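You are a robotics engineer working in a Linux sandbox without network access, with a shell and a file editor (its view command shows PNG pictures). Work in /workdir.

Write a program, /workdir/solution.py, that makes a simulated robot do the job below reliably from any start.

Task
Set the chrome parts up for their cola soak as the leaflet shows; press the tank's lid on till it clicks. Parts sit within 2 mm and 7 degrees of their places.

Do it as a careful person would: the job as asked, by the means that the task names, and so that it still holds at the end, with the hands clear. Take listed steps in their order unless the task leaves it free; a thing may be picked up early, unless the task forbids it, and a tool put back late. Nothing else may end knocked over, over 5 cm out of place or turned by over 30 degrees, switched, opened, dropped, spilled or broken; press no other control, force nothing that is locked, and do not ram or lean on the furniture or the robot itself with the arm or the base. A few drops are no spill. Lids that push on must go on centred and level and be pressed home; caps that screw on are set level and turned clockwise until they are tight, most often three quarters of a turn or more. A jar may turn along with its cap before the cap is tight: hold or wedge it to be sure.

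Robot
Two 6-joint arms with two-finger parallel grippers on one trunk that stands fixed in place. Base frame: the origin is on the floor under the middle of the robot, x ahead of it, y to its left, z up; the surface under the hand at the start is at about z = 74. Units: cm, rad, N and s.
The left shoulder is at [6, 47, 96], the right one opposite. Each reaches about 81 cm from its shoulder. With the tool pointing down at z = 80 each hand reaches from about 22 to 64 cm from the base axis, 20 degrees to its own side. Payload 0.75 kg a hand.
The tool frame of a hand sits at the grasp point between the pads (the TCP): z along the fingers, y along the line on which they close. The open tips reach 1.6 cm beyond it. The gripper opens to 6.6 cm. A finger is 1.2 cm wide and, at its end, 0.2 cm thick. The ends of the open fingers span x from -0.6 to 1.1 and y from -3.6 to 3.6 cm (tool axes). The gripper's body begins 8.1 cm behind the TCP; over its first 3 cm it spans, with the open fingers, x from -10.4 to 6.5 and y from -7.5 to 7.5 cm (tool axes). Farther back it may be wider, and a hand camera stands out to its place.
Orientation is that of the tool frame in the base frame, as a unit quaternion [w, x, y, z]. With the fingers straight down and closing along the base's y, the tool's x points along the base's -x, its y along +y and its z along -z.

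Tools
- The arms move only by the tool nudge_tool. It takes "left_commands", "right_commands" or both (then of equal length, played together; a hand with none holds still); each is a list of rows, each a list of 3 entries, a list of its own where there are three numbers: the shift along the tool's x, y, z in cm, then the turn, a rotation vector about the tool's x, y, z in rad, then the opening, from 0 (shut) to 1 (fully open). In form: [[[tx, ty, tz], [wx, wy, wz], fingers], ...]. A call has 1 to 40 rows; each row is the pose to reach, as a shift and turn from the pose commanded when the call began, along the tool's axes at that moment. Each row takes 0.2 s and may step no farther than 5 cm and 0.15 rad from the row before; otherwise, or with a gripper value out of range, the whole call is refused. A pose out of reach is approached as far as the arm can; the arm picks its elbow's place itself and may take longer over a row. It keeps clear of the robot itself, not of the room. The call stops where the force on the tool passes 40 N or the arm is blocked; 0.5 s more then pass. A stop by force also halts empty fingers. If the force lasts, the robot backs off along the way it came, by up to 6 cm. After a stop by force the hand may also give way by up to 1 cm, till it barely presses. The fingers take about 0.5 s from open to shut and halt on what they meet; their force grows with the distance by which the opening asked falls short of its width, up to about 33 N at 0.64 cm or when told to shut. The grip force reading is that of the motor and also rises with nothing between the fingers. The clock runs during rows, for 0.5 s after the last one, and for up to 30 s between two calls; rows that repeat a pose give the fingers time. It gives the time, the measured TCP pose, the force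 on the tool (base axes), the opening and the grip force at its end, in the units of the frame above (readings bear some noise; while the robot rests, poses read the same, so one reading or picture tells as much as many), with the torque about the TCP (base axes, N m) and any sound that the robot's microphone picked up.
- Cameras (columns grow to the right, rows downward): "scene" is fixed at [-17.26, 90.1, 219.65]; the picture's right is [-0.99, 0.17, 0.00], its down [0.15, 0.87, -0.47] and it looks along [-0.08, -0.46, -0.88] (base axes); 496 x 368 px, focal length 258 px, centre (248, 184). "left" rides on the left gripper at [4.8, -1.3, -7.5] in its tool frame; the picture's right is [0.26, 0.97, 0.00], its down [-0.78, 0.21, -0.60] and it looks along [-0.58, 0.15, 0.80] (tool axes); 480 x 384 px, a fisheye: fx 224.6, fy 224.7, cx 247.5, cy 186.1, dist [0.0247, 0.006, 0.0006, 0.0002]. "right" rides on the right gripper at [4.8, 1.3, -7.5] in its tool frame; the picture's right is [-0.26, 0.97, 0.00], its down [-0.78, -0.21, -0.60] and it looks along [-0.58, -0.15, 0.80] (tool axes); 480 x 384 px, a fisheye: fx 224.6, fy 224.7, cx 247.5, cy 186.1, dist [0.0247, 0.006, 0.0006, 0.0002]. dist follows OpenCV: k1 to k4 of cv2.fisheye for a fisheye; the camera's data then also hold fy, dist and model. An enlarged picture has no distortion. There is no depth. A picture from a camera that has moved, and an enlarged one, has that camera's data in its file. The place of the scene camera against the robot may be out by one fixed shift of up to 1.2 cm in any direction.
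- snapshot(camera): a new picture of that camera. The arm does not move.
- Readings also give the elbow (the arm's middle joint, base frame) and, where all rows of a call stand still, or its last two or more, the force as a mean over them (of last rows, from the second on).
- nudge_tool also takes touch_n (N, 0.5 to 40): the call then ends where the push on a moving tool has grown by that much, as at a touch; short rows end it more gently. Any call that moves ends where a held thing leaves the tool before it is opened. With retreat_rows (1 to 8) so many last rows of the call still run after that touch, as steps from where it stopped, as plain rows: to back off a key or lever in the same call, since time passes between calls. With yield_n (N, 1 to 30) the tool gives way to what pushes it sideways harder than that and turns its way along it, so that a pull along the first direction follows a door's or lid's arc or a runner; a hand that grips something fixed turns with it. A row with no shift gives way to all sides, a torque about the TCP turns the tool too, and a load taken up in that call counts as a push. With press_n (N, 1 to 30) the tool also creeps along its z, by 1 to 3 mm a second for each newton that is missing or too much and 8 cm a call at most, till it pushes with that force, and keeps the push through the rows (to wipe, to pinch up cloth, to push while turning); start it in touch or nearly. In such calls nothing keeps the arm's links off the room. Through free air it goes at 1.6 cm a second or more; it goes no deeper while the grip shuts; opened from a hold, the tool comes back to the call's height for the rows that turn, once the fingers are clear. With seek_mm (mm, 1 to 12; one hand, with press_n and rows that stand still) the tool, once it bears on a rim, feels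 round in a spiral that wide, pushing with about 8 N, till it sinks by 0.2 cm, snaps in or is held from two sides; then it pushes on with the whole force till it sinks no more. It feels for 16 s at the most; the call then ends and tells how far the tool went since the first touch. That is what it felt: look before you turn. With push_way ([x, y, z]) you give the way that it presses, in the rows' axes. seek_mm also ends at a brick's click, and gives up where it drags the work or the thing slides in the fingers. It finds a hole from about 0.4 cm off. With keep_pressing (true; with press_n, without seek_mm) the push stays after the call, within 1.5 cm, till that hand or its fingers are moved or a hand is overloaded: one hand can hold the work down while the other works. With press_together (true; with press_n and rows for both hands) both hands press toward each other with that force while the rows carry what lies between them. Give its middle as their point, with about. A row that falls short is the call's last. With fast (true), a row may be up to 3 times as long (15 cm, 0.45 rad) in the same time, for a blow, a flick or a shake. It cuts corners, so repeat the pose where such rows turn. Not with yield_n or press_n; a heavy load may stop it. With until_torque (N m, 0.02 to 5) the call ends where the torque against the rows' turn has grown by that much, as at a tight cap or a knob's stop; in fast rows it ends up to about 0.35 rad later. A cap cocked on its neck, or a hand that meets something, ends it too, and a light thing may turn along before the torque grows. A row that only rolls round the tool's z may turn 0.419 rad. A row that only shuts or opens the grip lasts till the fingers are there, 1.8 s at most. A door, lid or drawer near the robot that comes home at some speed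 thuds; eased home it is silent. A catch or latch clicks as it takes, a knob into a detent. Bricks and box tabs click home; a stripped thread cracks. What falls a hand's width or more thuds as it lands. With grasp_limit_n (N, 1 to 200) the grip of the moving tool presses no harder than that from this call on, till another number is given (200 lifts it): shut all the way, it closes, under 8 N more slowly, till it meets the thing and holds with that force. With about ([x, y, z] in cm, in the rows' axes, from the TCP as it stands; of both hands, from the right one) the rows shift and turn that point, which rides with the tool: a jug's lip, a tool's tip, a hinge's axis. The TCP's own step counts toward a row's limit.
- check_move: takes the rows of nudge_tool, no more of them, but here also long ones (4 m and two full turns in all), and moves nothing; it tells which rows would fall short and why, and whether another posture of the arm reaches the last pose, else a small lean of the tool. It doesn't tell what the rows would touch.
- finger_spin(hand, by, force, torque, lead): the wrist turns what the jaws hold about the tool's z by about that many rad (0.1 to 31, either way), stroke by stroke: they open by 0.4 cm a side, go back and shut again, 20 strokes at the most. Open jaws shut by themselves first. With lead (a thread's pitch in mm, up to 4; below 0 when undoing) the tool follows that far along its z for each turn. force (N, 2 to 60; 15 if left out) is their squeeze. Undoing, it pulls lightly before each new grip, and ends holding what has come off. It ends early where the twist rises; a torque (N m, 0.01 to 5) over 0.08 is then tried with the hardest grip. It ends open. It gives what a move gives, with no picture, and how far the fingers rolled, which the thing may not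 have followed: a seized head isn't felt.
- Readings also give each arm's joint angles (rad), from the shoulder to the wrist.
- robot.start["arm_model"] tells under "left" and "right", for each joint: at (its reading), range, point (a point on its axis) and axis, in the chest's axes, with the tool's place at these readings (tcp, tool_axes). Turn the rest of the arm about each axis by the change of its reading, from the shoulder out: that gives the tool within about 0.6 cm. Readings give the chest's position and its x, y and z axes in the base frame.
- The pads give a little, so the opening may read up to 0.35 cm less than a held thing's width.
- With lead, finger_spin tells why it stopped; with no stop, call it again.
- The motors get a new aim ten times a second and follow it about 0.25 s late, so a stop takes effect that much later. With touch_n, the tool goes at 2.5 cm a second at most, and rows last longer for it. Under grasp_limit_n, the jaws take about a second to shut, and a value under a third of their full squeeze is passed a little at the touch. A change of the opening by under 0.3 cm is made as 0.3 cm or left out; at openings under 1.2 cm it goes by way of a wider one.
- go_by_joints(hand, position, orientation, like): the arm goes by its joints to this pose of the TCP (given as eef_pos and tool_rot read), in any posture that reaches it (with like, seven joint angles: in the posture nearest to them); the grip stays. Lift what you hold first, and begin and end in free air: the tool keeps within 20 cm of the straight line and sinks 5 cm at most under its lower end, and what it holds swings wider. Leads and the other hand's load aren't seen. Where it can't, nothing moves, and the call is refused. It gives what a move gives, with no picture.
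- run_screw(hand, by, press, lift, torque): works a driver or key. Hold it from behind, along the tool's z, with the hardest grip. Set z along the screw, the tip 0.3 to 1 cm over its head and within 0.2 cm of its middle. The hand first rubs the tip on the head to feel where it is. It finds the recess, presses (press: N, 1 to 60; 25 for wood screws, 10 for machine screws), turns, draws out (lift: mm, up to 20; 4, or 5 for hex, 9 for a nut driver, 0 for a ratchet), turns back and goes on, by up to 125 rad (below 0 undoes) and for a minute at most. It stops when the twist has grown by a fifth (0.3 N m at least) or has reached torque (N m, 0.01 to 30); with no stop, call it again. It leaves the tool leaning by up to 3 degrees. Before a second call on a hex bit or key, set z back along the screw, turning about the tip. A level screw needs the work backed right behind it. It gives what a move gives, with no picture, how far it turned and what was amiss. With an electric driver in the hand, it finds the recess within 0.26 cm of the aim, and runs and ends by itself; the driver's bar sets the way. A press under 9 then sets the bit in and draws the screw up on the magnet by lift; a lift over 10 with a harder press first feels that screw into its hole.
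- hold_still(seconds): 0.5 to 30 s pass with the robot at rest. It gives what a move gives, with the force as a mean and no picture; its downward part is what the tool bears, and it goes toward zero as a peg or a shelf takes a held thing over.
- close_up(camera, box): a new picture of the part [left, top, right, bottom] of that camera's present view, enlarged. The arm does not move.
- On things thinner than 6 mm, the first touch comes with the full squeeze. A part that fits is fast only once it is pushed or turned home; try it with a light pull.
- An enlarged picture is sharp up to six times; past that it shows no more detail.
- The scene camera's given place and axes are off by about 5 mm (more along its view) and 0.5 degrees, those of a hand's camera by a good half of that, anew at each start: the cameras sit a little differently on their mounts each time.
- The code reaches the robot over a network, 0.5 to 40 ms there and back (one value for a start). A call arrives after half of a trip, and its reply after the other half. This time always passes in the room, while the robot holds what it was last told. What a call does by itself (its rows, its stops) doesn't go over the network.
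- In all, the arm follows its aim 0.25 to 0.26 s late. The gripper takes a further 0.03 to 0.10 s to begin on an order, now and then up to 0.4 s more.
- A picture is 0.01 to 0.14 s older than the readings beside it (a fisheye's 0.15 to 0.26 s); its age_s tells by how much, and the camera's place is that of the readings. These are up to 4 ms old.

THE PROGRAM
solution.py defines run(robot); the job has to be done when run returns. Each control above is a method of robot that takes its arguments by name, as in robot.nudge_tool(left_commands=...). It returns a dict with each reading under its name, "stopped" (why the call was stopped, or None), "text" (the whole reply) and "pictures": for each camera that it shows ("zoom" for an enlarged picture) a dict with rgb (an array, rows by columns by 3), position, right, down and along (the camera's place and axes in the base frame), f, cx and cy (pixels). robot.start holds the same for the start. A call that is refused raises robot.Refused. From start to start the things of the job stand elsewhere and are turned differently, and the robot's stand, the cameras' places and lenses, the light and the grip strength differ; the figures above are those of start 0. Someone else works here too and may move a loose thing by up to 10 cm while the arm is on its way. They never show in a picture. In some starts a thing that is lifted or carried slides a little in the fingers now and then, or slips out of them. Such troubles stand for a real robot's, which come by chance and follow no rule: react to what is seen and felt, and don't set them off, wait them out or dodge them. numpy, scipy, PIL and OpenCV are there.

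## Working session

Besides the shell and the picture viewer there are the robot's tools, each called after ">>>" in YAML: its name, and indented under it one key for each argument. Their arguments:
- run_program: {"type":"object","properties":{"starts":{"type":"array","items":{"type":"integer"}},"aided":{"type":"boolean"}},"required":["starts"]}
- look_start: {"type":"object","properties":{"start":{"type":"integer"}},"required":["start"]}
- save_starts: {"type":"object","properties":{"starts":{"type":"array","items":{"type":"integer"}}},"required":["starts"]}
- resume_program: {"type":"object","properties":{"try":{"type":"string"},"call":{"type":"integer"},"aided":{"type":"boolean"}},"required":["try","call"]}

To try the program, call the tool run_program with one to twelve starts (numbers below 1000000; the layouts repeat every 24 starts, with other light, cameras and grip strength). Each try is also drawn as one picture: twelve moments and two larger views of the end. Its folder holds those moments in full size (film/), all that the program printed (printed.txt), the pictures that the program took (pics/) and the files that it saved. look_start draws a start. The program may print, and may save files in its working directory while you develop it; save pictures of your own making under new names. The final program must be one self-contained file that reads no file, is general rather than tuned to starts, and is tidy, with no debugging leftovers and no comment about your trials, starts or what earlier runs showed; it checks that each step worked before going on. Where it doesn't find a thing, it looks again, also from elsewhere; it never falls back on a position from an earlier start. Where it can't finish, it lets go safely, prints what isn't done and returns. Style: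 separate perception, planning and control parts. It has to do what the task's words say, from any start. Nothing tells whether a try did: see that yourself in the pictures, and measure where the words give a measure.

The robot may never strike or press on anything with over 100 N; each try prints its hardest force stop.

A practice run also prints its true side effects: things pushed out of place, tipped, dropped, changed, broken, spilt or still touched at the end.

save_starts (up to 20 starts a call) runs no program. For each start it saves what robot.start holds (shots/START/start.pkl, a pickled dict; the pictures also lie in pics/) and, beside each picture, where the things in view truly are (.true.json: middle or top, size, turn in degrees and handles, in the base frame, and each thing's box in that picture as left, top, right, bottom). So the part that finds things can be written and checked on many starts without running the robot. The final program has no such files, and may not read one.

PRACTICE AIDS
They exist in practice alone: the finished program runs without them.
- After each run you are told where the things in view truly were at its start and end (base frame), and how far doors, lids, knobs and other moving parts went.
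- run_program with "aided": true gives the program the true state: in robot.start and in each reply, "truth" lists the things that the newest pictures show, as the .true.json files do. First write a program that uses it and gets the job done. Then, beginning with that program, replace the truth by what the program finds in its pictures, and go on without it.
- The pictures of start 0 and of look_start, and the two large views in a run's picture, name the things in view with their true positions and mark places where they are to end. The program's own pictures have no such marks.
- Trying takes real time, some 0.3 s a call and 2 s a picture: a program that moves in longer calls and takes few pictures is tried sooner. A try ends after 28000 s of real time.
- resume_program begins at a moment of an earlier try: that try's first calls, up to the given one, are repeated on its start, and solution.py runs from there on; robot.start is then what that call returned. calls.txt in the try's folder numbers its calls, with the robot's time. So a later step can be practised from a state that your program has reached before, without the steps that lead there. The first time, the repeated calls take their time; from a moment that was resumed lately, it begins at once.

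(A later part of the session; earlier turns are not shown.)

```bash
cd /workdir && cat src/40* src/45* src/60* src/75*
```

```text
# ======================================================================================
# Perception: finding things
# ======================================================================================

def colour_masks(rgb):
    """For each colour of the job, which pixels have it."""
    r, g, b = np.moveaxis(np.asarray(rgb, np.float32) + 4, -1, 0)
    green = (g > 1.22 * r) & (g > 1.03 * b)
    return dict(green=green, yellow=(r > 1.9 * b) & (g > 1.5 * b) & (r > 0.9 * g), red=(r > 1.7 * g) & (r > 1.7 * b),
                blue=(b > 1.15 * r) & (b > 1.1 * g), wood=(r > 1.05 * b) & (r > 0.97 * g) & (r < 1.7 * g),
                grey=~green & (np.maximum(r, g) < 1.45 * b) & (b < 1.45 * r), glass=g > 0.97 * r)


def sight_mask(view):
    """1 where a picture shows the room, 0 where it shows the hand or lies outside the lens's circle."""
    height, width = view.rgb.shape[:2]
    uv = np.dstack(np.meshgrid(np.arange(1.5, width, 4), np.arange(1.5, height, 4)))
    seen = in_sight(view, apply(view.T, 30 * view.rays(uv.reshape(-1, 2)))).reshape(uv.shape[:2])
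    return cv2.resize(cv2.erode(seen.astype(np.float32), np.ones((3, 3))), (width, height))


def edge_directions(view, mask, faint):
    """A picture's edges as the cosine and sine of twice their bearing in the world.

    Edges within the board's green count for little, unless faint edges are looked for."""
    features = edge_features(view)
    gx, gy = (cv2.Sobel(features, cv2.CV_32F, *order, scale=0.25) for order in ((1, 0), (0, 1)))
    a, b = (gx * gx - gy * gy).sum(2), 2 * (gx * gy).sum(2)
    rise = np.sqrt(np.hypot(a, b))
    row, col = np.nonzero(rise > 0.03)
    uv, angle = np.stack([col, row], 1), 0.5 * np.arctan2(b, a)[row, col]
    normal = np.stack([np.cos(angle), np.sin(angle)], 1)
    around = [ndimage.map_coordinates(rise, (uv + side * normal).T[::-1], order=1) for side in (1, -1)]
    peak = rise[row, col] >= np.maximum(*around)
    uv, normal, row, col = uv[peak], normal[peak], row[peak], col[peak]
    strength = view.heed[row, col] / (1 + ((0.07 if faint else 0.16) / rise[row, col]) ** 2)
    if not faint:
        green = colour_masks(cv2.blur(view.rgb, (2, 2)))['green'].astype(np.uint8)
        strength *= 1 - 0.75 * cv2.erode(green, np.ones((5, 5), np.uint8))[row, col]
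    plane = np.cross(view.rays(uv), view.rays(uv + normal[:, ::-1] * [1, -1])) @ view.T[:3, :3].T
    bearing = 2 * np.arctan2(plane[:, 0], -plane[:, 1])
    field = np.zeros(rise.shape + (2,), np.float32)
    field[row, col] = np.stack([np.cos(bearing), np.sin(bearing)], 1) * (strength * (mask[row, col] > 0.9))[:, None]
    blur = np.clip(0.17 * view.f[0] / (view.T[2, 3] - BOARD_Z), 1.5, 6)
    field = (cv2.GaussianBlur(field, (0, 0), blur) - cv2.GaussianBlur(field, (0, 0), 3.5 * blur)) * 3.2 * blur
    return field / np.maximum(1, np.linalg.norm(field, axis=2, keepdims=True))


class Overhead:
    """Several views merged as seen from above, at any height over the ground."""

    CELL = 0.25

    def __init__(self, views, board):
        self.views, self.masks = views, [sight_mask(view) for view in views]
        x, y = np.meshgrid(np.arange(20, board.near + 34, self.CELL),
                           np.arange(board.right - 6, board.left + 10, self.CELL), indexing='ij')
        self.spots = np.dstack([x, y, board.ground(x, y, 3)])
        self.edges = {faint: [edge_directions(view, mask, faint) for view, mask in zip(views, self.masks)]
                      for faint in (False, True)}
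        self.colours = [colour_masks(cv2.blur(view.rgb, (2, 2))) for view in views]
        self.layers = {}

    def merge(self, images, height):
        points = (self.spots + height * UP).astype(np.float32)
        total = 0
        for view, mask, image in zip(self.views, self.masks, images):
            rays = points - view.T[:3, 3].astype(np.float32)
            uv = view.pixels(rays @ view.T[:3, :3].astype(np.float32)).astype(np.float32)
            values = cv2.remap(np.dstack([np.atleast_3d(image) * mask[..., None], mask]), uv, None, cv2.INTER_LINEAR)
            total += values * np.clip(-unit(rays)[..., 2:] * 2.5 - 1.3, 0, 1)
        return total[..., :-1] / (total[..., -1:] + 0.25)

    def layer(self, level, faint):
        if (level, faint) not in self.layers:
            self.layers[level, faint] = self.merge(self.edges[faint], level * 0.5)
        return self.layers[level, faint]

    def coloured(self, colour, height):
        """The spots near which the colour shows at that height."""
        share = self.merge([masks[colour] for masks in self.colours], height)[..., 0]
        return ndimage.maximum_filter(ndimage.uniform_filter(share, 3), 11) > 0.3

    def matches(self, kind, rest, free, count, lift=0.0):
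        """The best poses of a thing that rests in a given way, so high over the ground, among the free spots."""
        shape, rest = kind.coarse, raised(resting(kind.body, rest), lift)
        index = shape.visible(apply(inv(rest), [0.01, 0.02, 40]))
        points, tangents = apply(rest, shape.points[index]), shape.tangents[index] @ rest[:3, :3].T
        allowed = free & self.coloured(kind.colour, 0.8 * points[:, 2].max())
        if not allowed.any():
            return []
        weights = shape.lengths[index] * np.hypot(tangents[:, 0], tangents[:, 1])
        levels = np.round(points[:, 2] / 0.5).astype(int)
        radius = np.hypot(points[:, 0], points[:, 1]).max()
        half = int(radius / self.CELL) + 2
        window = tuple(slice(max(0, cells.min() - half), cells.max() + half) for cells in np.nonzero(allowed))
        period = kind.period if abs(rest[2, 2]) > 0.99 else 2 * np.pi
        yaws = np.linspace(0, period, int(period * radius / 0.4) + 1, endpoint=False)
        scores = np.zeros((len(yaws),) + allowed[window].shape, np.float32)
        for score, yaw in zip(scores, yaws):
            cells = np.round(points @ rot_z(yaw).T / self.CELL).astype(int) + half
            bearing = 2 * (np.arctan2(tangents[:, 1], tangents[:, 0]) + yaw)
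            for level in set(levels):
                layer = self.layer(level, kind.colour == 'glass')[window]
                for channel, part in enumerate((np.cos(bearing), np.sin(bearing))):
                    kernel = np.zeros((2 * half + 1,) * 2, np.float32)
                    np.add.at(kernel, (cells[:, 0], cells[:, 1]), part * weights * (levels == level) / weights.sum())
                    score += cv2.filter2D(layer[..., channel], -1, kernel, borderType=cv2.BORDER_CONSTANT)
        best = scores.max(0) * allowed[window]
        peaks = np.argwhere((best == ndimage.maximum_filter(best, 9)) & (best > 0.08))
        peaks = sorted(map(tuple, peaks), key=lambda cell: -best[cell])[:count]
        return [pose(self.spots[window][i, j], rot_z(yaws[scores[:, i, j].argmax()])) @ rest for i, j in peaks]


class Board:
    """The green board's near and side edges, found in the views, and the height of the ground."""

    def __init__(self, views, origin):
        self.origin = origin
        x, y = np.meshgrid(origin[0] + np.arange(21, 69, GRID_PITCH), origin[1] + np.arange(-59, 60, GRID_PITCH),
                           indexing='ij')
        points = np.dstack([x, y, np.full(x.shape, BOARD_Z)]).reshape(-1, 3)
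        votes = np.zeros(len(points))
        for view in views:
            seen = in_sight(view, points) & (unit(view.T[:3, 3] - points)[:, 2] > 0.5)
            green = colour_masks(sample(cv2.blur(view.rgb, (5, 5)), view.project(points[seen])[:, None])[:, 0])['green']
            votes[seen] += np.where(green, 1, -0.6)
        votes = np.sign(votes).reshape(x.shape)
        near = np.cumsum(votes[::-1, abs(y[0]) < 25].sum(1))[::-1].argmax()
        right = np.convolve(votes[near:].sum(0), np.ones(int(BOARD_WIDTH / GRID_PITCH)), 'valid').argmax()
        self.near, self.right = x[near, 0] - GRID_PITCH / 2, y[0, right] - GRID_PITCH / 2
        self.left = self.right + BOARD_WIDTH

    def mute(self, view):
        """Keeps the board's own edges in a picture from being taken for those of a thing."""
        corners = np.array([(70, self.left), (self.near, self.left), (self.near, self.right), (70, self.right)])
        border = np.vstack([np.linspace(a, b, 80) for a, b in zip(corners, corners[1:])])
        for z in (BOARD_Z, TABLE_Z):
            points = np.c_[border, np.full(len(border), z)]
            shown = apply(inv(view.T), points)[:, 2] > 2
            widths = 2 + 0.08 * view.f[0] / np.linalg.norm(points - view.T[:3, 3], axis=1)
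            uv = np.round(view.project(points)).astype(int).tolist()
            for k in np.nonzero(shown[1:] & shown[:-1])[0]:
                cv2.line(view.heed, uv[k], uv[k + 1], 0, int(widths[k]))

    def beyond(self, x, y):
        """How far a spot lies outside the board; below zero on it."""
        return np.maximum(self.near - x, np.maximum(y - self.left, self.right - y))

    def ground(self, x, y, ramp=1e-3):
        return BOARD_Z + (TABLE_Z - BOARD_Z) * np.clip(self.beyond(x, y) / ramp, 0, 1)

    def astride(self, shape, T):
        """Whether a shape lies across the board's edge, or nearly."""
        x, y, _ = apply(T, shape.corners).T
        return np.ptp(np.sign(self.beyond(x, y) + [[-0.8], [0.8]])) > 0

    def rested(self, shape, T):
        """T lowered and tilted till the shape rests on the ground, over the board's edge as the case may be."""
        points = apply(T, np.vstack([shape.corners, shape.points]))
        arms = points[:, :2] - apply(T, shape.middle)[:2]
        lifts = self.ground(points[:, 0], points[:, 1]) - points[:, 2]
        low = points[:, 2] < points[:, 2].min() + 0.7
        arms, lifts = arms[low], lifts[low]
        if np.ptp(self.ground(points[low, 0], points[low, 1])) > 0.3:
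            plane = linprog([1, 0, 0], -np.c_[np.ones(len(arms)), arms], -lifts,
                            bounds=[(None, None), (-0.35, 0.35), (-0.35, 0.35)]).x
            foot = np.r_[apply(T, shape.middle)[:2], points[:, 2].min()]
            return pose(foot + [0, 0, plane[0]], rot_exp([plane[2], -plane[1], 0])) @ shifted(T, -foot)
        return shifted(T, [0, 0, lifts.max()])


def ground_spread(board, kind, T, shift, turn):
    """How far a thing on the ground may be from T; across the board's edge its tilt is unsure as well."""
    rise, tilt = (0.15, min(6, 15 / kind.body.radius)) if board.astride(kind.body, T) else (0.03, 0.4)
    tilt = tilt if T[2, 2] > 0.9 else max(tilt, 4)
    return spread_of(np.eye(3), (shift, shift, rise), (tilt, tilt, turn), T[:3, :3] @ kind.body.middle)


def clearest_views(views, shape, T, count):
    """The views that show most of a shape at a pose."""
    points = apply(T, shape.points[::4])
    return sorted(views, key=lambda view: -in_sight(view, points).mean()
                  / np.linalg.norm(view.T[:3, 3] - points.mean(0)))[:count]


def chrome_share(views, shape, T):
    """How much of a shape's top is without colour in the views, as chrome is that mirrors the ceiling."""
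    facing = shape.face_normals @ T[2, :3]
    points = apply(T, shape.face_points[facing > facing.max() - 0.15])
    colours = np.vstack([sample(view.rgb, view.project(points)[:, None])[in_sight(view, points), 0] for view in views])
    return colour_masks(colours)['grey'].sum() / max(len(colours), 1)


def shows_spokes(view, T):
    """Whether the upper face of the rim at T shows five spokes."""
    angles = np.arange(80) * 2 * np.pi / 80
    rings = np.array([np.c_[r * np.cos(angles), r * np.sin(angles), np.full(80, 0.85)] for r in (0.75, 0.95, 1.15, 1.35)])
    points = apply(T, RIM.middle) + np.sign(T[2, 2]) * rings @ T[:3, :3].T
    power = abs(np.fft.rfft(sample(edge_features(view), view.project(points))[..., 0].mean(0)) / 80) ** 2
    return power[[5, 10, 15]].sum() > 0.45 * (power[3:20].sum() + 1e-4)


def free_spots(overhead, board, things):
    """Which spots of the work area are not covered by the things."""
    free = ((overhead.spots[..., 0] < board.near + 30) & (overhead.spots[..., 1] > board.right)).astype(np.uint8)
    for thing in things:
        cells = (apply(thing.T, thing.kind.body.corners)[:, 1::-1] - overhead.spots[0, 0, 1::-1]) / Overhead.CELL
        cv2.fillConvexPoly(free, cv2.convexHull(np.round(cells).astype(np.int32)), 0)
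    return free > 0


def fit_in_survey(views, board, kind, T):
    """Fits a thing that rests near T in the views that show it best."""
    views = clearest_views(views, kind.coarse, T, 4)
    fit = fit_shape(kind.coarse, T, views, ground_spread(board, kind, T, 0.2, 15 / kind.body.radius), starts=2)
    if kind.colour == 'grey':
        fit.quality *= min(1, chrome_share(views, kind.coarse, fit.T) / 0.7)
    return fit


def relocated(views, board, thing):
    """The best fit of a thing that is as high as it was, but may stand anywhere."""
    overhead = Overhead(views, board)
    guesses = overhead.matches(thing.kind, np.eye(3), free_spots(overhead, board, []), 4, thing.T[2, 3] - BOARD_Z)
    return max((fit_in_survey(views, board, thing.kind, T) for T in guesses + [thing.T]), key=lambda fit: fit.quality)


def candidates(overhead, board, kind, known, refuted):
    """Fitted poses at which a thing of a kind may lie clear of the known things, the best first."""
    free, fits = free_spots(overhead, board, known), []
    refuted = [thing for thing in refuted if thing.kind is kind]
    for rest in kind.rests:
        for T in overhead.matches(kind, rest, free, len(refuted) + (5 if kind.colour == 'grey' else 2)):
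            guesses = [board.rested(kind.body, T)]
            if board.astride(kind.body, T):
                guesses.append(raised(T, BOARD_Z - apply(T, kind.body.corners)[:, 2].min()))
            fit = max((fit_in_survey(overhead.views, board, kind, guess) for guess in guesses), key=lambda fit: fit.quality)
            fit.quality *= 1 if rest[2, 2] > 0.1 else 0.6 if kind is rim_kind else 0.85
            tried = any(np.linalg.norm(apply(fit.T, kind.body.middle) - thing.middle) < 0.6
                        and abs(fit.T[2, 2] - thing.T[2, 2]) < 0.5 for thing in refuted)
            clear = all(gap_between(kind.body, fit.T, thing.kind.body, thing.T) > -0.2 for thing in known)
            if fit.quality > 0.15 and clear and not tried:
                fits.append(fit)
    return sorted(fits, key=lambda fit: -fit.quality)[:6]


def detect(views, board, kinds, known, refuted=()):
    """The things of these kinds that the views show. Chrome parts look alike, so they are shared out together."""
    overhead, things = Overhead(views, board), []
    chrome = [kind for kind in kinds if kind.colour == 'grey']
    for kind in kinds:
        for fit in candidates(overhead, board, kind, known + things, refuted)[:1] if kind not in chrome else ():
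            things.append(Thing(kind, fit.T))
    found = {kind: candidates(overhead, board, kind, known + things, refuted) for kind in set(chrome)}
    clash = {(a, b) for (first, a), (second, b)
             in itertools.product([(kind, fit) for kind in found for fit in found[kind]], repeat=2)
             if a is b or gap_between(first.body, a.T, second.body, b.T) < -0.2}
    choices = itertools.product(*(found[kind] + [None] for kind in chrome))
    best = max((fits for fits in choices if clash.isdisjoint(itertools.combinations(fits, 2))),
               key=lambda fits: sum(fit.quality for fit in fits if fit))
    return things + [Thing(kind, fit.T) for kind, fit in zip(chrome, best) if fit]


# ======================================================================================
# Planning: room to move
# ======================================================================================

CLUTTER_TOP = 83.0  # nothing on or beside the board is higher, save for the leaflet and the can behind it


class Room:
    """The board and the things on and about it."""

    def __init__(self):
        self.board = None
        self.things = []

    def one(self, kind):
        return next((thing for thing in self.things if thing.kind is kind), None)

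    def load(self, carrier):
        return [thing for thing in self.things if thing.rides(carrier)]

    def forget(self, thing):
        self.things = [other for other in self.things if other is not thing and not other.rides(thing)]

    def outside(self, points):
        """How far points keep from the leaflet, the robot's stand and what stands beside the board."""
        x, y, z = points.T
        beside = np.minimum(x - 20, np.minimum(self.board.left + 9 - y, y - self.board.right + 1))
        return np.minimum(self.board.near + 32.5 - x, np.maximum(beside, z - CLUTTER_TOP)).min()

    def above_ground(self, points):
        return (points[:, 2] - self.board.ground(points[:, 0], points[:, 1])).min()

    def gaps(self, parts, ignore=()):
        """The gap between some shapes and each of the things."""
        return np.array([min(gap_between(shape, T, thing.kind.body, thing.T) for shape, T in parts)
                         for thing in self.things if thing not in ignore] + [9.0])

    def crowding(self, tool, gap, ignore=(), least=0.03):
        """What it costs to have a hand at a pose: 0 with room to spare, inf where it touches something."""
        parts = hand_parts(tool, gap)
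        fingers, wrist = (np.vstack([apply(T, shape.corners) for shape, T in some]) for some in (parts[:2], parts[2:]))
        if self.above_ground(fingers) < 0.08 or self.above_ground(wrist) < 0.8 or self.outside(np.r_[fingers, wrist]) < 0:
            return np.inf
        gaps = np.minimum(self.gaps(parts[:2], ignore), self.gaps(parts[2:], ignore) - 0.4)
        return np.inf if gaps.min() < least else 3 * (np.maximum(0.5 - gaps, 0) ** 2 / 0.25).sum()

    def route(self, arm, goal):
        """Tool poses from over the arm's present pose to over the goal, only as high as the way calls for."""
        start, end = arm.q, arm.cal.joints(goal)
        count = int(max(np.linalg.norm(goal[:3, 3] - arm.T[:3, 3]), 20 * abs(end - start).max()) / 2.2) + 2
        load = self.load(arm)
        vias, heights = [], []
        for s in (1 - np.cos(np.linspace(0, np.pi, count + 1))) / 2:
            via = arm.cal.tool(start + (end - start) * s)
            via[2, 3] = arm.T[2, 3] + (goal[2, 3] - arm.T[2, 3]) * s
            for _ in range(40):
                parts = hand_parts(via, arm.gap) + [(thing.kind.body, via @ inv(arm.T) @ thing.T) for thing in load]
                points = np.vstack([apply(T, shape.corners) for shape, T in parts])
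                lack = 1.5 - min(self.above_ground(points), self.gaps(parts, load).min())
                lack = lack if load else max(lack, CLUTTER_TOP - points[:, 2].min())
                if lack < 0.01:
                    break
                via = raised(via, max(lack, 0.4))
            vias.append(via)
            heights.append(via[2, 3])
        heights = ndimage.maximum_filter1d(heights, 5)
        heights = np.minimum(np.maximum.accumulate(heights), np.maximum.accumulate(heights[::-1])[::-1])
        return [raised(via, height - via[2, 3]) for via, height in zip(vias, heights)]


# ======================================================================================
# Perception on the robot: looking at the room and at single things
# ======================================================================================

SURVEY_SPOTS = np.array([(42, 36), (57, 34), (57, 19), (54, 4), (44, 15), (34, 4), (34, 22)])
SURVEY_HEIGHT = 98.0
WINDOW_HAZE = 2.0  # by how much the lid's window weakens the edges behind it
SURE = dict(yellow=0.2, blue=0.25, red=0.25, wood=0.2, glass=0.2, grey=0.13)  # the least quality of a true fit


class Eyes:
    """Takes pictures with the hands' cameras and keeps the things' poses up to date."""

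    def __init__(self, robot, arms, room):
        self.robot, self.arms, self.room = robot, arms, room
        self.rounds = 0

    def shoot(self, arm):
        arm.read(self.robot.hold_still(seconds=0.5))
        return Shot(self.robot.snapshot(camera=arm.side)['pictures'][arm.side], arm.q, arm.opening)

    def view(self, arm):
        shot = self.shoot(arm)
        anchor(arm.cal, shot, self.room.board.origin)
        view = shot.view(arm.cal)
        view.camera = arm.side
        view.blockers += [(*part, 0.15) for other in self.arms if other is not arm
                          for part in hand_parts(other.T, other.opening)]
        self.room.board.mute(view)
        return view

    def enlarged(self, view, thing):
        """A closer picture of a thing, if it is small in the view that a camera has now."""
        uv = view.project(apply(thing.T, thing.kind.shape.corners))
        size = view.rgb.shape[1::-1]
        half = int(np.ptp(uv, axis=0).max() / 2) + 18
        if half > 130:
            return view
        x, y = np.clip((uv.max(0) + uv.min(0)) / 2, half, np.subtract(size, half)).astype(int).tolist()
        reply = self.robot.close_up(camera=view.camera, box=[x - half, y - half, x + half, y + half])
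        closer = View(reply['pictures']['zoom'], view.T)
        closer.blockers = view.blockers
        self.room.board.mute(closer)
        return closer

    def tour(self, arm, take):
        """Takes a picture from each of the spots over one arm's half of the table; each round has other spots."""
        shift = 2.5 * min(self.rounds, 1) * np.array([np.cos(2.4 * self.rounds), np.sin(2.4 * self.rounds)])
        pictures = []
        for x, y in SURVEY_SPOTS + shift:
            for _, tool in lookouts(arm, (x, y * arm.sign, SURVEY_HEIGHT))[:1]:
                arm.swing(tool)
                pictures.append(take(arm))
        arm.park()
        return pictures

    def survey(self):
        """Views of the whole work area. The first ones also calibrate the arms and show the board."""
        for arm in self.arms:
            arm.park()
        self.rounds += 1
        if self.room.board:
            return [view for arm in self.arms for view in self.tour(arm, self.view)]
        origin, views = calibrate(self.arms, {arm: self.tour(arm, self.shoot) for arm in self.arms})
        self.room.board = Board(views, origin)
        for view in views:
            self.room.board.mute(view)
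        return views

    def recheck(self, views):
        """Forgets the things that the views do not show where they were. A loaded tank is sought by its load."""
        room = self.room
        for thing in [thing for thing in room.things if thing.loose and not thing.carrier]:
            marks = [part for part in room.load(thing) if part.kind in (rack_kind, lid_kind)]
            if marks:
                mark = max(marks, key=lambda part: part.T[2, 3])
                poses = relocated(views, room.board, mark).T @ mark.kind.turns @ inv(mark.local)
                thing.T = levelled(min(poses, key=lambda T: abs(wrap(yaw_of(T) - yaw_of(thing.T)))), BOARD_Z)
            elif fit_in_survey(views, room.board, thing.kind, thing.T).quality < 0.2:
                room.forget(thing)

    def fit(self, views, thing, *spreads):
        """Fits a thing in views, leaving out what other things hide of it. A wider spread has to fit better."""
        blockers = [(LID_FRAME if other.kind is lid_kind else other.kind.body, other.T, 0.1)
                    for other in self.room.things if other is not thing and other.kind is not tank_kind]
        fits = [fit_shape(thing.kind.shape, thing.T, views, spread, blockers) for spread in spreads]
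        return max(fits, key=lambda fit: fit.quality * 0.93 ** fits.index(fit))

    def update(self, views, thing, *spreads):
        fit = self.fit(views, thing, *spreads)
        if fit.quality < SURE[thing.kind.colour]:
            raise Trouble(f'the {thing.kind.name} does not show where it should be', thing)
        thing.T = fit.T

    def standing(self, view, thing, *shifts):
        """Sharpens the pose of a thing that stands on the ground or on its host, within about these shifts."""
        board, upright = self.room.board, tilt_of(thing.T) < 0.5
        turns = [45 * shift / thing.kind.body.radius if thing.kind.period or not upright else 0.01 for shift in shifts]
        if thing.seat:
            thing.local = levelled(thing.local, thing.seat.local[2, 3])
        elif upright and not thing.carrier and not board.astride(thing.kind.body, thing.T):
            thing.T = levelled(thing.T, board.ground(*thing.T[:2, 3]))
        spreads = [spread_of(np.eye(3), (shift, shift, 0.04), (0.4, 0.4, turn)) if thing.carrier
                   else ground_spread(board, thing.kind, thing.T, shift, turn) for shift, turn in zip(shifts, turns)]
        self.update([self.enlarged(view, thing)], thing, *spreads)

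    def face_of(self, views, rim):
        """A rim has the same outline either way up; its spokes tell which it is."""
        if abs(rim.T[2, 2]) > 0.8 and any(shows_spokes(view, rim.T) for view in views) != (rim.T[2, 2] > 0):
            rim.T = rim.T @ pose(2 * RIM.middle, UPSIDE_DOWN)

    def contents(self, views, closer):
        """Measures the tank, the rack and its parts in views from two sides, which tell their heights as well."""
        tank, rack = self.room.one(tank_kind), self.room.one(rack_kind)
        self.update(views, tank, spread_of(np.eye(3), (0.2, 0.2, 0.04), (0.4, 0.4, 1)))
        self.update(closer, rack, spread_of(np.eye(3), (0.2, 0.2, 0.08), (0.6, 0.6, 1.2)))
        for part in self.room.load(rack):
            turns = (0.7, 3, 1) if part.kind in SLOTTED else (4, 4, 0.01)
            part.local = part.nearest_seat()[1]
            self.update(closer, part, spread_of(rack.T[:3, :3], (0.1, 0.1, 0.05), np.minimum(turns, 1)),
                        spread_of(rack.T[:3, :3], (0.2, 0.15, 0.4), turns))
            if chrome_share(closer, part.kind.shape, part.T) < 0.65:
                raise Trouble(f'the {part.kind.name} is not on the rack', part)
            if part.kind is rim_kind:
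                self.face_of(closer, part)

    def through_lid(self, view):
        """Sharpens the tank's pose by the rack, which shows through the lid's window. The lid may have drawn it along."""
        tank, rack, lid = (self.room.one(kind) for kind in (tank_kind, rack_kind, lid_kind))
        closer, fits = self.enlarged(view, rack), []
        closer.features = WINDOW_HAZE * edge_features(closer)
        for tank.T in (tank.T, shifted(tank.T, (lid.T - tank.T)[:3, 3] * [1, 1, 0])):
            fits.append(self.fit([closer], rack, spread_of(np.eye(3), (0.15, 0.15, 0.03), (0.3, 0.3, 1))))
        fit = max(fits, key=lambda fit: fit.quality)
        tank.T = fit.T @ inv(rack.local)
        if fit.quality < SURE['yellow']:
            raise Trouble('the tank does not show where it should be')

    def held(self, view, thing):
        """Measures how a thing sits in the fingers; it may have slid along their faces."""
        tool = thing.carrier.T
        thing.local = moved(thing.gripped, difference(thing.local, thing.gripped) * [1, 0, 1, 0, 1, 0])
        spreads = [spread_of(tool[:3, :3], (shift, 0.03, shift), (1, turn, 1.2), apply(tool, PINCH) - thing.T[:3, 3])
                   for shift, turn in ((0.12, 1.5), (0.35, 1.5), (0.35, 8))]
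        self.update([self.enlarged(view, thing)], thing, *spreads)

    def offered(self, view, thing):
        """Measures where a thing is that the other hand holds out."""
        self.update([self.enlarged(view, thing)], thing, spread_of(np.eye(3), 0.2, 1.5, thing.middle - thing.T[:3, 3]))
```

```bash
cd /workdir && cat src/65* src/70*
```

```text
# ======================================================================================
# Planning: grips and moves
# ======================================================================================

HOVER = 5.0
DETOUR = 1.8  # what it costs to set a thing down on the way, for the other arm to take it on
RELEASE = 0.45  # how much wider than a thing the fingers open to let it go


class Access:
    """What it costs one arm to hold a thing at any of some poses, grip by grip. Room is checked on demand."""

    def __init__(self, room, arm, thing, poses, picking, grips=None, extra=0.0):
        self.room, self.arm, self.thing, self.picking = room, arm, thing, picking
        self.grips = grips or thing.kind.grips
        self.poses = np.array(poses)
        self.tools = self.poses @ np.array([grip.T for grip in self.grips])[:, None]
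        sight = unit(PINCH - arm.cal.mount[:3, 3])
        self.costs = (np.maximum(*(strain(arm.cal.joints(raised(self.tools, height))) for height in (0, HOVER + 2)))
                      + 2 * (1 + self.tools[..., 2, 2]) + 1 + self.tools[..., 2, :3] @ sight + extra)
        self.checked = np.zeros(self.costs.shape, bool)

    def refine(self, g):
        """Adds the crowding to a grip's cheapest pose; tells whether that was still to be done."""
        p = self.costs[g].argmin()
        if self.checked[g, p]:
            return False
        self.checked[g, p] = True
        grip, tool = self.grips[g], self.tools[g, p]
        gap = grip.gap if self.picking else min(grip.gap, grip.width + RELEASE)
        crowding = self.room.crowding(tool, gap, [self.thing])
        if np.isfinite(crowding):
            crowding = max(crowding, self.room.crowding(raised(tool, 2.0), gap, [self.thing]))
        self.costs[g, p] += crowding
        return True

    def options(self, count):
        """A plan for each of the cheapest grips."""
        plans = []
        while len(plans) < count and (plan := cheapest(self)):
            plans.append(plan)
            self.costs[self.grips.index(plan.grip)] = np.inf
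        return plans


class Plan:
    """One arm's grip on a thing, with the thing's pose at each end of the move.

    offer is the plan by which the other arm holds the thing out to this one, if it does."""

    def __init__(self, cost, arm, thing, grip, poses, offer=None):
        self.cost, self.arm, self.thing, self.grip, self.poses, self.offer = cost, arm, thing, grip, poses, offer


def cheapest(*accesses):
    """The plan with the one grip that suits all these accesses of an arm best, or None."""
    first = accesses[0]
    while True:
        totals = sum(access.costs.min(1) for access in accesses) + [grip.cost for grip in first.grips]
        g = totals.argmin()
        if totals[g] == np.inf:
            return None
        if not any(access.refine(g) for access in accesses):
            poses = [access.poses[access.costs[g].argmin()] for access in accesses]
            return Plan(totals[g], first.arm, first.thing, first.grips[g], poses)


def best_of(plans):
    return min((plan for plan in plans if plan), key=lambda plan: plan.cost, default=None)


def direct_plan(room, arms, thing, goals, extra=0.0, grips=None):
    """One arm picks the thing up and sets it down at one of the goals."""
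    return best_of(cheapest(Access(room, arm, thing, thing.T @ thing.kind.turns, True, grips),
                            Access(room, arm, thing, goals, False, grips, extra)) for arm in arms)


def hands_apart(holding, taking):
    """Whether one hand can come to its grip on a thing while the other one holds it."""
    first = hand_parts(holding.T, holding.width + RELEASE)
    return all(gap_between(*a, *b) > (1.5 if WRIST in (a[0], b[0]) else 0.5) for back in (0, 3, 7)
               for a in first for b in hand_parts(taking.T @ pose(-back * UP), taking.gap))


def handover_plan(room, arms, thing, goals, extra=0.0):
    """One arm holds the thing out to the other, which takes it by another grip; so it is turned upright."""
    kind, plans = thing.kind, []
    grips = [grip for grip in kind.grips if grip.gap > grip.width + 1]
    air = np.array([pose((room.board.near + x, y, 93), R) @ pose(-kind.body.middle) for x in (-2, 3) for y in (-5, 0, 5)
                    for R in Rotation.random(1200, random_state=0).as_matrix()])
    for giver, taker in (arms, arms[::-1]):
        picks = Access(room, giver, thing, thing.T @ kind.turns, True).options(20)
        ends = [(plan, turn) for plan in Access(room, taker, thing, goals, False, grips, extra).options(20)
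                for turn in kind.turns[::1 if kind.period else 6]]
        if not picks or not ends:
            continue
        takes = [Grip(turn @ plan.grip.T, plan.grip.width) for plan, turn in ends]
        holding = Access(room, giver, thing, air, False, [plan.grip for plan in picks]).costs
        taking = Access(room, taker, thing, air, False, takes).costs
        totals = np.array([(costs + taking).min(1) + plan.cost for costs, plan in zip(holding, picks)])
        totals += [plan.cost for plan, _ in ends]
        for i, j in zip(*np.unravel_index(np.argsort(totals, None), totals.shape)):
            if totals[i, j] < np.inf and hands_apart(picks[i].grip, takes[j]):
                meeting = air[(holding[i] + taking[j]).argmin()]
                picks[i].poses.append(meeting)
                plans.append(Plan(totals[i, j], taker, thing, takes[j],
                                  [meeting, ends[j][0].poses[0] @ inv(ends[j][1])], picks[i]))
                break
    return best_of(plans)


def seating_plan(room, arms, things, seat):
    """The next move of one of the things toward the seat, and whether it gets there or is a detour; or None."""
    kind, goals = seat.kind, seat.poses(room.one(seat.host_kind).T)
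    ideal = best_of(cheapest(Access(room, arm, things[0], goals, False, kind.seating)) for arm in arms)
    for planner in (direct_plan, handover_plan) if ideal else ():
        if planner is direct_plan:
            plan = best_of(direct_plan(room, arms, thing, goals, grips=kind.seating) for thing in things)
        else:
            plan = best_of(handover_plan(room, arms, thing, goals) for thing in things if kind not in SLOTTED)
        if plan and (plan.cost < ideal.cost + DETOUR + 0.8 or plan.thing.detours):
            return plan, True
        detour = best_of(planner(room, arms, thing, *parking_places(room, arms, thing, room.one(tank_kind).T))
                         for thing in things if thing.detours < 3)
        if plan or detour:
            arrives = plan and not (detour and detour.cost + DETOUR < plan.cost)
            return (plan, True) if arrives else (detour, False)
    return None, False


def seating_costs(room, arm, thing, stations):
    """By seating grip and station: about what it costs an arm to seat a thing when the tank stands there."""
    goals = np.array([seat.poses(seat.host_in_tank)[::1 if thing.kind.period else 2]
                      for seat in SEATS if seat.kind is thing.kind])
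    access = Access(room, arm, thing, (stations[:, None, None] @ goals).reshape(-1, 4, 4), False, thing.kind.seating)
    steep = access.tools[..., 2, 2] < -np.cos((23 if thing.kind.colour == 'grey' else 50) * DEG)
    return np.where(steep, access.costs, np.inf).reshape(-1, len(stations), *goals.shape[:2]).min(3).mean(2)


def station_costs(room, arms, stations):
    """For each station, about what it costs to draw the tank there and to bring the loose parts to it."""
    tank, total = room.one(tank_kind), 0
    for thing in room.things:
        if thing.kind.grips and thing.loose:
            picks = [Access(room, arm, thing, thing.T @ thing.kind.turns, True, thing.kind.seating).costs.min(1)[:, None]
                     for arm in arms]
            places = [Access(room, arm, tank, stations, False).costs if thing is tank
                      else seating_costs(room, arm, thing, stations) for arm in arms]
            direct = np.add(picks, places).min((0, 1))
            if thing is tank:
                total += (direct + 1) * (abs(stations - tank.T).max((1, 2)) > 0)
            else:
                detour = DETOUR * (1 if thing.kind.body.radius < 7 else 5)
                total += np.minimum(direct, np.min(places, (0, 1)) + detour).clip(0, 15)
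    return total


def plan_station(room, arms, stuck=()):
    """A place for the tank well within the arms' reach, and the things that are in its way there.

    The stuck things cannot be moved aside."""
    tank, footprint = room.one(tank_kind), Shape([block(8.2, 6.2, 0.8, -0.6, TANK_TOP)], spacing=1)
    stations = np.array([tank.T] + [pose((room.board.near + x, y, BOARD_Z), rot_z((yaw - 90) * DEG))
                                    for x in np.arange(6.5, 12, 1.6) for y in range(-14, 15, 2) for yaw in (-12, 0, 12)])
    stations = stations[1:] if room.board.beyond(*tank.T[:2, 3]) > -5 else stations
    others = [thing for thing in room.things if thing is not tank and not thing.rides(tank)]
    least = [min(0.8, gap_between(footprint, tank.T, thing.kind.body, thing.T)) for thing in others]
    best = (np.inf, None, [])
    for cost, station in sorted(zip(station_costs(room, arms, stations), stations), key=lambda option: option[0]):
        if cost >= best[0]:
            break
        way = [moved(tank.T, difference(station, tank.T) * s) for s in (0.25, 0.5, 0.75)]
        blocking = [thing for thing, gap in zip(others, least)
                    if any(gap_between(footprint, T, thing.kind.body, thing.T) < gap for T in way)
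                    or gap_between(footprint, station, thing.kind.body, thing.T) < (2.8 if thing.kind in SLOTTED else 1.5)]
        cost += sum(np.inf if thing in stuck or not thing.kind.grips else 0.8 if thing.kind.colour == 'grey' else 2
                    for thing in blocking)
        best = min(best, (cost, station, blocking), key=lambda option: option[0])
    if best[1] is None:
        raise Trouble('there is no room for the tank within reach')
    return best[1:]


def free_places(room, thing, rest, reserved=()):
    """Poses at which a thing can rest on level ground with room all round, and what speaks against each."""
    board, body, cell = room.board, thing.kind.body, 0.25
    corner = np.array([20, board.right - 1])
    free = np.zeros((int((board.near + 13) / cell), int((board.left - board.right + 2) / cell)), np.uint8)
    free[1:-1, 1:-1] = 1
    for shape, T in [(other.kind.body, other.T) for other in room.things if other is not thing] + list(reserved):
        cells = np.round((apply(T, shape.corners)[:, :2] - corner) / cell).astype(np.int32)
        cv2.fillConvexPoly(free, cv2.convexHull(cells[:, ::-1].copy()), 0)
    places = np.array([pose((x, y, board.ground(x, y)), rot_z(yaw)) @ resting(body, rest)
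                       for x in np.arange(27, 60, 2.0) for y in np.arange(board.right + 5, board.left - 4, 2.5)
                       for yaw in np.arange(0, 6.28, 30 * DEG)[:1 if rest[2, 2] > 0.9 and not thing.kind.period else None]])
    points = np.vstack([body.points[::4], body.face_points[::8]])
    x, y = np.moveaxis(points @ places[:, :2, :3].transpose(0, 2, 1) + places[:, None, :2, 3], 2, 0)
    space = ndimage.map_coordinates(ndimage.distance_transform_edt(free) * cell,
                                    [(x - corner[0]) / cell, (y - corner[1]) / cell], order=0).min(1)
    beyond = board.beyond(x, y)
    good = (space > 1.2) & ((beyond.min(1) > 0.8) | (beyond.max(1) < -0.4)) & (x.min(1) > 22.5)
    if not good.any():
        raise Trouble(f'there is no free place for the {thing.kind.name}')
    costs = np.linalg.norm(places[:, :3, 3] - thing.middle, axis=1) / 40 + np.maximum(4 - space, 0) / 2
    return places[good], (costs + 0.4 * (beyond.max(1) > 0))[good]


def parking_places(room, arms, thing, station, rest=np.eye(3)):
    """Poses for a thing out of the tank's way, and their costs, which include that of going on to its seat."""
    tank = room.one(tank_kind)
    reserved = [(TANK_WALLS, moved(tank.T, difference(station, tank.T) * s)) for s in (0.5, 1)]
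    places, costs = free_places(room, thing, rest, reserved)
    turns = thing.kind.turns[::1 if thing.kind.period else 3]
    places, costs = (places[:, None] @ turns).reshape(-1, 4, 4), np.repeat(costs, len(turns))
    onward = np.min([(Access(room, arm, thing, places, True, thing.kind.seating).costs
                      + seating_costs(room, arm, thing, station[None])).min(0) for arm in arms], 0)
    return places, costs + np.minimum(onward, 12)


def lookouts(arm, eye):
    """Tool poses that put the camera at the eye, looking about straight down, with their costs; the best first."""
    tools = np.array([pose(eye, UPSIDE_DOWN @ rot_z(roll) @ rot_x(-pitch)) @ inv(arm.cal.mount)
                      for roll in np.arange(0, 360, 15) * DEG for pitch in np.array([10, 20, 30]) * DEG])
    corners = np.vstack([apply(T, shape.corners) for shape, T in hand_parts(np.eye(4), FULL_OPENING)])
    points = corners @ tools[:, :3, :3].transpose(0, 2, 1) + tools[:, None, :3, 3]
    joints = arm.cal.joints(tools)
    costs = strain(joints) + 0.15 * abs(joints - arm.q).sum(1) + 0.8 * np.arccos(-(tools @ arm.cal.mount)[:, 2, 2])
    costs[(points[..., 2].min(1) < CLUTTER_TOP + 1) | (points[..., 0].max(1) > 69)] = np.inf
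    return [(costs[k], tools[k]) for k in np.argsort(costs) if costs[k] < np.inf]


def viewpoint(arms, thing, earlier=()):
    """The cost, the arm and the tool pose of the look that shows most of a thing, well apart from earlier views."""
    points, options = apply(thing.T, thing.kind.shape.points[::3]), []
    for arm, back, height, along in itertools.product(arms, (0, 4, 8, 12), (20, 23), (-7, 0, 7) if earlier else [0]):
        view, toward = View(arm.lens, None), unit((arm.kin.shoulder - thing.middle) * [1, 1, 0])
        eye = np.r_[thing.middle[:2], BOARD_Z + height] + back * toward + along * thing.T[:3, 0]
        sameness = sum(max(0, 12 - np.linalg.norm(eye - other.T[:3, 3])) for other in earlier)
        for cost, tool in lookouts(arm, eye)[:12]:
            view.T = tool @ arm.cal.mount
            view.blockers = [(shape, T, 0.3) for shape, T in hand_parts(tool, FULL_OPENING)[:2]]
            cost += np.linalg.norm((eye - thing.middle)[:2]) / 12 + height / 20 - 8 * in_sight(view, points).mean()
            options.append((cost + sameness, arm, tool))
    if not options:
        raise Trouble(f'no camera can get over the {thing.kind.name}')
    return min(options, key=lambda option: option[0])


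# ======================================================================================
# Control: one arm
# ======================================================================================

class Friction:
    """Learns how far each joint rests from its command: a sag, and a play to either side of it."""

    SCATTER = np.array([1.5, 1.3, 1.8, 2.2, 2.4, 2.5]) * 1e-3
    USUAL = np.array([[0, -23, -8, 1, -1, 0], [2.2, 16.5, 4.5, 2.5, 3, 3]]).T * 1e-3
    SPREAD = np.array([[1, 5, 4, 2, 2.5, 1.2], [0.8, 2.5, 2, 1, 1.3, 1.2]]).T * 1e-3

    def __init__(self):
        self.x = self.USUAL.copy()
        self.P = np.array([np.diag(spread ** 2) for spread in self.SPREAD])

    def lead(self, way):
        return self.x[:, 0] + way * self.x[:, 1]

    def forget(self, travel):
        self.P[:, [0, 1], [0, 1]] += self.SPREAD ** 2 * (0.5 * min(travel, 1) + 0.005)

    def learn(self, way, lead, change):
        """A joint that has stayed where it was needs more lead than it had."""
        for j in np.nonzero(way)[0]:
            h, stuck = np.array([1, way[j]]), change[j] * way[j] < 6e-4
            variance = h @ self.P[j] @ h + self.SCATTER[j] ** 2
            gain = self.P[j] @ h / variance
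            self.x[j] += gain * np.clip(lead[j] - h @ self.x[j] + stuck * way[j] * variance ** 0.5, -0.015, 0.015)
            self.P[j] -= np.outer(gain, h @ self.P[j]) * (not stuck)
        self.x = np.clip(self.x, self.USUAL - 2.5 * self.SPREAD, self.USUAL + 2.5 * self.SPREAD)


class Arm:
    """Moves one arm. The joints stick, so each is led past its goal."""

    STIFFNESS = np.array([35000, 35000, 35000, 12000, 12000, 12000])  # N cm per rad

    def __init__(self, robot, side):
        self.robot, self.side, self.sign = robot, side, 1 if side == 'left' else -1
        self.kin = Kinematics(robot.start['arm_model'][side], np.round(robot.start['chest position'], 1))
        self.cal = Calibration(self.kin, side)
        self.friction = Friction()
        self.lens = robot.start['pictures'][side]
        self.gap = FULL_OPENING
        self.q, self.heard = None, ''
        self.read(robot.start)
        self.aim = self.kin.forward(self.q + self.friction.lead(0))

    def read(self, reply):
        """Takes the readings from a reply; the finer reading of the position sharpens the joint angles."""
        q = np.array(reply[self.side + '_joint angles'], float)[JOINTS]
        J = self.kin.jacobian(q)[:3]
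        miss = reply[self.side + '_eef_pos'] - self.kin.forward(q)[:3, 3]
        if self.q is not None:
            self.friction.forget(np.linalg.norm((q - self.q)[1:5]))
        self.q = q + J.T @ np.linalg.solve(J @ J.T + 300 * np.eye(3), miss)
        self.opening = reply[self.side + '_opening']
        self.force = np.array(reply[self.side + '_force'], float)
        self.heard += str(reply.get('heard') or '')
        self.cal.advance(self.q)

    @property
    def T(self):
        return self.cal.tool(self.q)

    @property
    def borne(self):
        """Whether something pushes the tool up harder than the joints' friction can make it seem."""
        return self.force[2] > 6

    def heard_click(self):
        return 'click' in self.heard or 'snap' in self.heard

    def send(self, aims, gaps=None, **options):
        """Plays commanded poses (base frame) as rows, filling in rows where a step is too long."""
        gaps = [self.gap] * len(aims) if gaps is None else gaps
        rows, last = [], self.aim
        for aim, gap in zip(aims, gaps):
            step = difference(aim, last)
            count = int(max(np.linalg.norm(step[:3]) / 4.8, np.linalg.norm(step[3:]) / 0.145)) + 1
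            rows += [(moved(last, step * k / count), gap) for k in range(1, count + 1)]
            last = aim
        for first in range(0, len(rows), 40):
            part = rows[first:first + 40]
            local = [(inv(self.aim) @ aim, gap) for aim, gap in part]
            commands = [[T[:3, 3].tolist(), rot_log(T[:3, :3]).tolist(), float(np.clip(gap / FULL_OPENING, 0, 1))]
                        for T, gap in local]
            reply = self.robot.nudge_tool(**{self.side + '_commands': commands}, **options)
            self.read(reply)
            self.aim, self.gap = part[-1]
            if reply['stopped'] or 'out of reach' in reply['text']:
                self.aim = self.kin.forward(self.q + self.friction.lead(0))
                return reply['stopped'] or 'out of reach'
        return None

    def step(self, goal, way, push=None):
        """A short, exact move to joint readings; way tells for each joint the direction in which it goes.

        push is the downward force (N) with which the tool is to bear on what it may touch; None in free air."""
        start = self.q
        command = goal + self.friction.lead(way) - (push or 0) * self.kin.jacobian(goal)[2] / self.STIFFNESS
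        aim = self.kin.forward(command)
        try:
            reply = self.robot.go_by_joints(
                hand=self.side, position=aim[:3, 3].tolist(), like=np.insert(command, 2, 0).tolist(),
                orientation=np.roll(Rotation.from_matrix(aim[:3, :3]).as_quat(), 1).tolist())
        except self.robot.Refused:
            return self.send([aim] * 2)
        self.read(reply)
        self.aim = aim
        if push is None and not reply['stopped'] and not self.borne:
            self.friction.learn(way, command - self.q, self.q - start)
        return reply['stopped']

    def follow(self, path, rest=1):
        """Follows joint readings row by row; returns why the arm stopped short, or None."""
        aims, last, way = [], self.q, np.zeros(6)
        for q in path:
            moving = abs(q - last) > 4e-4
            way = np.where(moving, np.sign(q - last), way)
            last = np.where(moving, q, last)
            aims.append(self.kin.forward(q + self.friction.lead(way)))
        return self.send(aims + aims[-1:] * rest)

    def close_in(self, T, weights, push=None, pull=(0, 0, 0)):
        """One exact step toward T by those joints whose move gains more than it scatters; pull is a force to exert."""
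        J = weights[:, None] * self.kin.jacobian(self.q)
        miss = difference(T, self.T)
        if np.linalg.norm(miss[:3]) > 6 or np.linalg.norm(miss[3:]) > 0.6:
            raise Trouble(f'the {self.side} hand is far from where it should be')
        miss *= weights
        scatter = ((J * Friction.SCATTER) ** 2).sum(0)
        options = []
        for used in list(itertools.product((0, 1), repeat=6))[1:]:
            if push is not None and not used[1]:
                continue
            change = np.linalg.solve((J * used).T @ (J * used) + 0.3 * np.eye(6), (J * used).T @ miss)
            options.append((((miss - J @ change) ** 2).sum() + scatter @ used, change))
        change = min(options, key=lambda option: option[0])[1] + pull @ self.kin.jacobian(self.q)[:3] / self.STIFFNESS
        way = np.sign(np.round(change, 6))
        way[1] = 1 if push else way[1]
        return self.step(self.q + change, way, push)

    def sink(self, T, weights, pace=0.2, force=4.5):
        """Goes straight down toward T in short steps, till something bears the tool or it is well under T."""
        push, stalled, height = 0.0, False, self.T[2, 3] - T[2, 3]
        while height > -0.35 and push <= 11:
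            ahead = 0 if stalled else np.clip(height, 0.05, pace)
            self.close_in(raised(T, height - ahead), np.r_[weights[:2], 1, weights[3:]], push)
            way, height = height - self.T[2, 3] + T[2, 3], self.T[2, 3] - T[2, 3]
            stalled = way < 0.3 * pace
            if stalled and push and self.force[2] > force:
                break
            push = push + 2.6 if stalled else max(0.0, push - 2)

    def settle(self, T, tolerance, tries=6, weights=np.array([1, 1, 0.4, 2, 2, 3])):
        """Creeps up on a pose in free air; returns the weighted distance that is left."""
        for attempt in range(tries + 1):
            left = np.linalg.norm(weights * difference(T, self.T))
            if left < tolerance or attempt == tries or (attempt and self.borne):
                return left
            self.close_in(T, weights)

    def line(self, T, pace=2.0):
        """Moves the tool straight to T, by about pace cm a row."""
        start = self.T
        step = difference(T, start)
        count = int(max(np.linalg.norm(step[:3]), 30 * np.linalg.norm(step[3:])) / pace) + 1
        return self.follow([self.cal.joints(moved(start, step * k / count)) for k in range(1, count + 1)])

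    def swing(self, T, pace=4.0):
        """Goes to T by the joints, keeping the tool's height even."""
        start, goal = self.q, self.cal.joints(T)
        z0 = self.T[2, 3]
        count = int(max(np.linalg.norm(T[:3, 3] - self.T[:3, 3]), 30 * abs(goal - start).max()) / pace * 1.3) + 2
        path = []
        for s in (1 - np.cos(np.pi * np.arange(1, count + 1) / count)) / 2:
            via = self.cal.tool(start + (goal - start) * s)
            via[2, 3] = max(via[2, 3], z0 + (T[2, 3] - z0) * s)
            path.append(self.cal.joints(via))
        return self.follow(path)

    def relax(self):
        """Takes the lead off all joints, so that the tool stays where it is when the fingers move."""
        self.step(self.q, np.zeros(6), 0)

    def grip(self, gap, **options):
        return self.send([self.aim] * 3, [gap] * 3, **options)

    def park(self):
        """Takes the hand up and back to its own side."""
        home = pose((27, 36 * self.sign, 102), rot_z(-0.5 * self.sign) @ rot_y(np.pi))
        if np.linalg.norm(home[:3, 3] - self.T[:3, 3]) > 6:
            if self.T[2, 3] < CLUTTER_TOP + 3:
                self.line(raised(self.T, CLUTTER_TOP + 4 - self.T[2, 3]))
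            self.swing(home)
```

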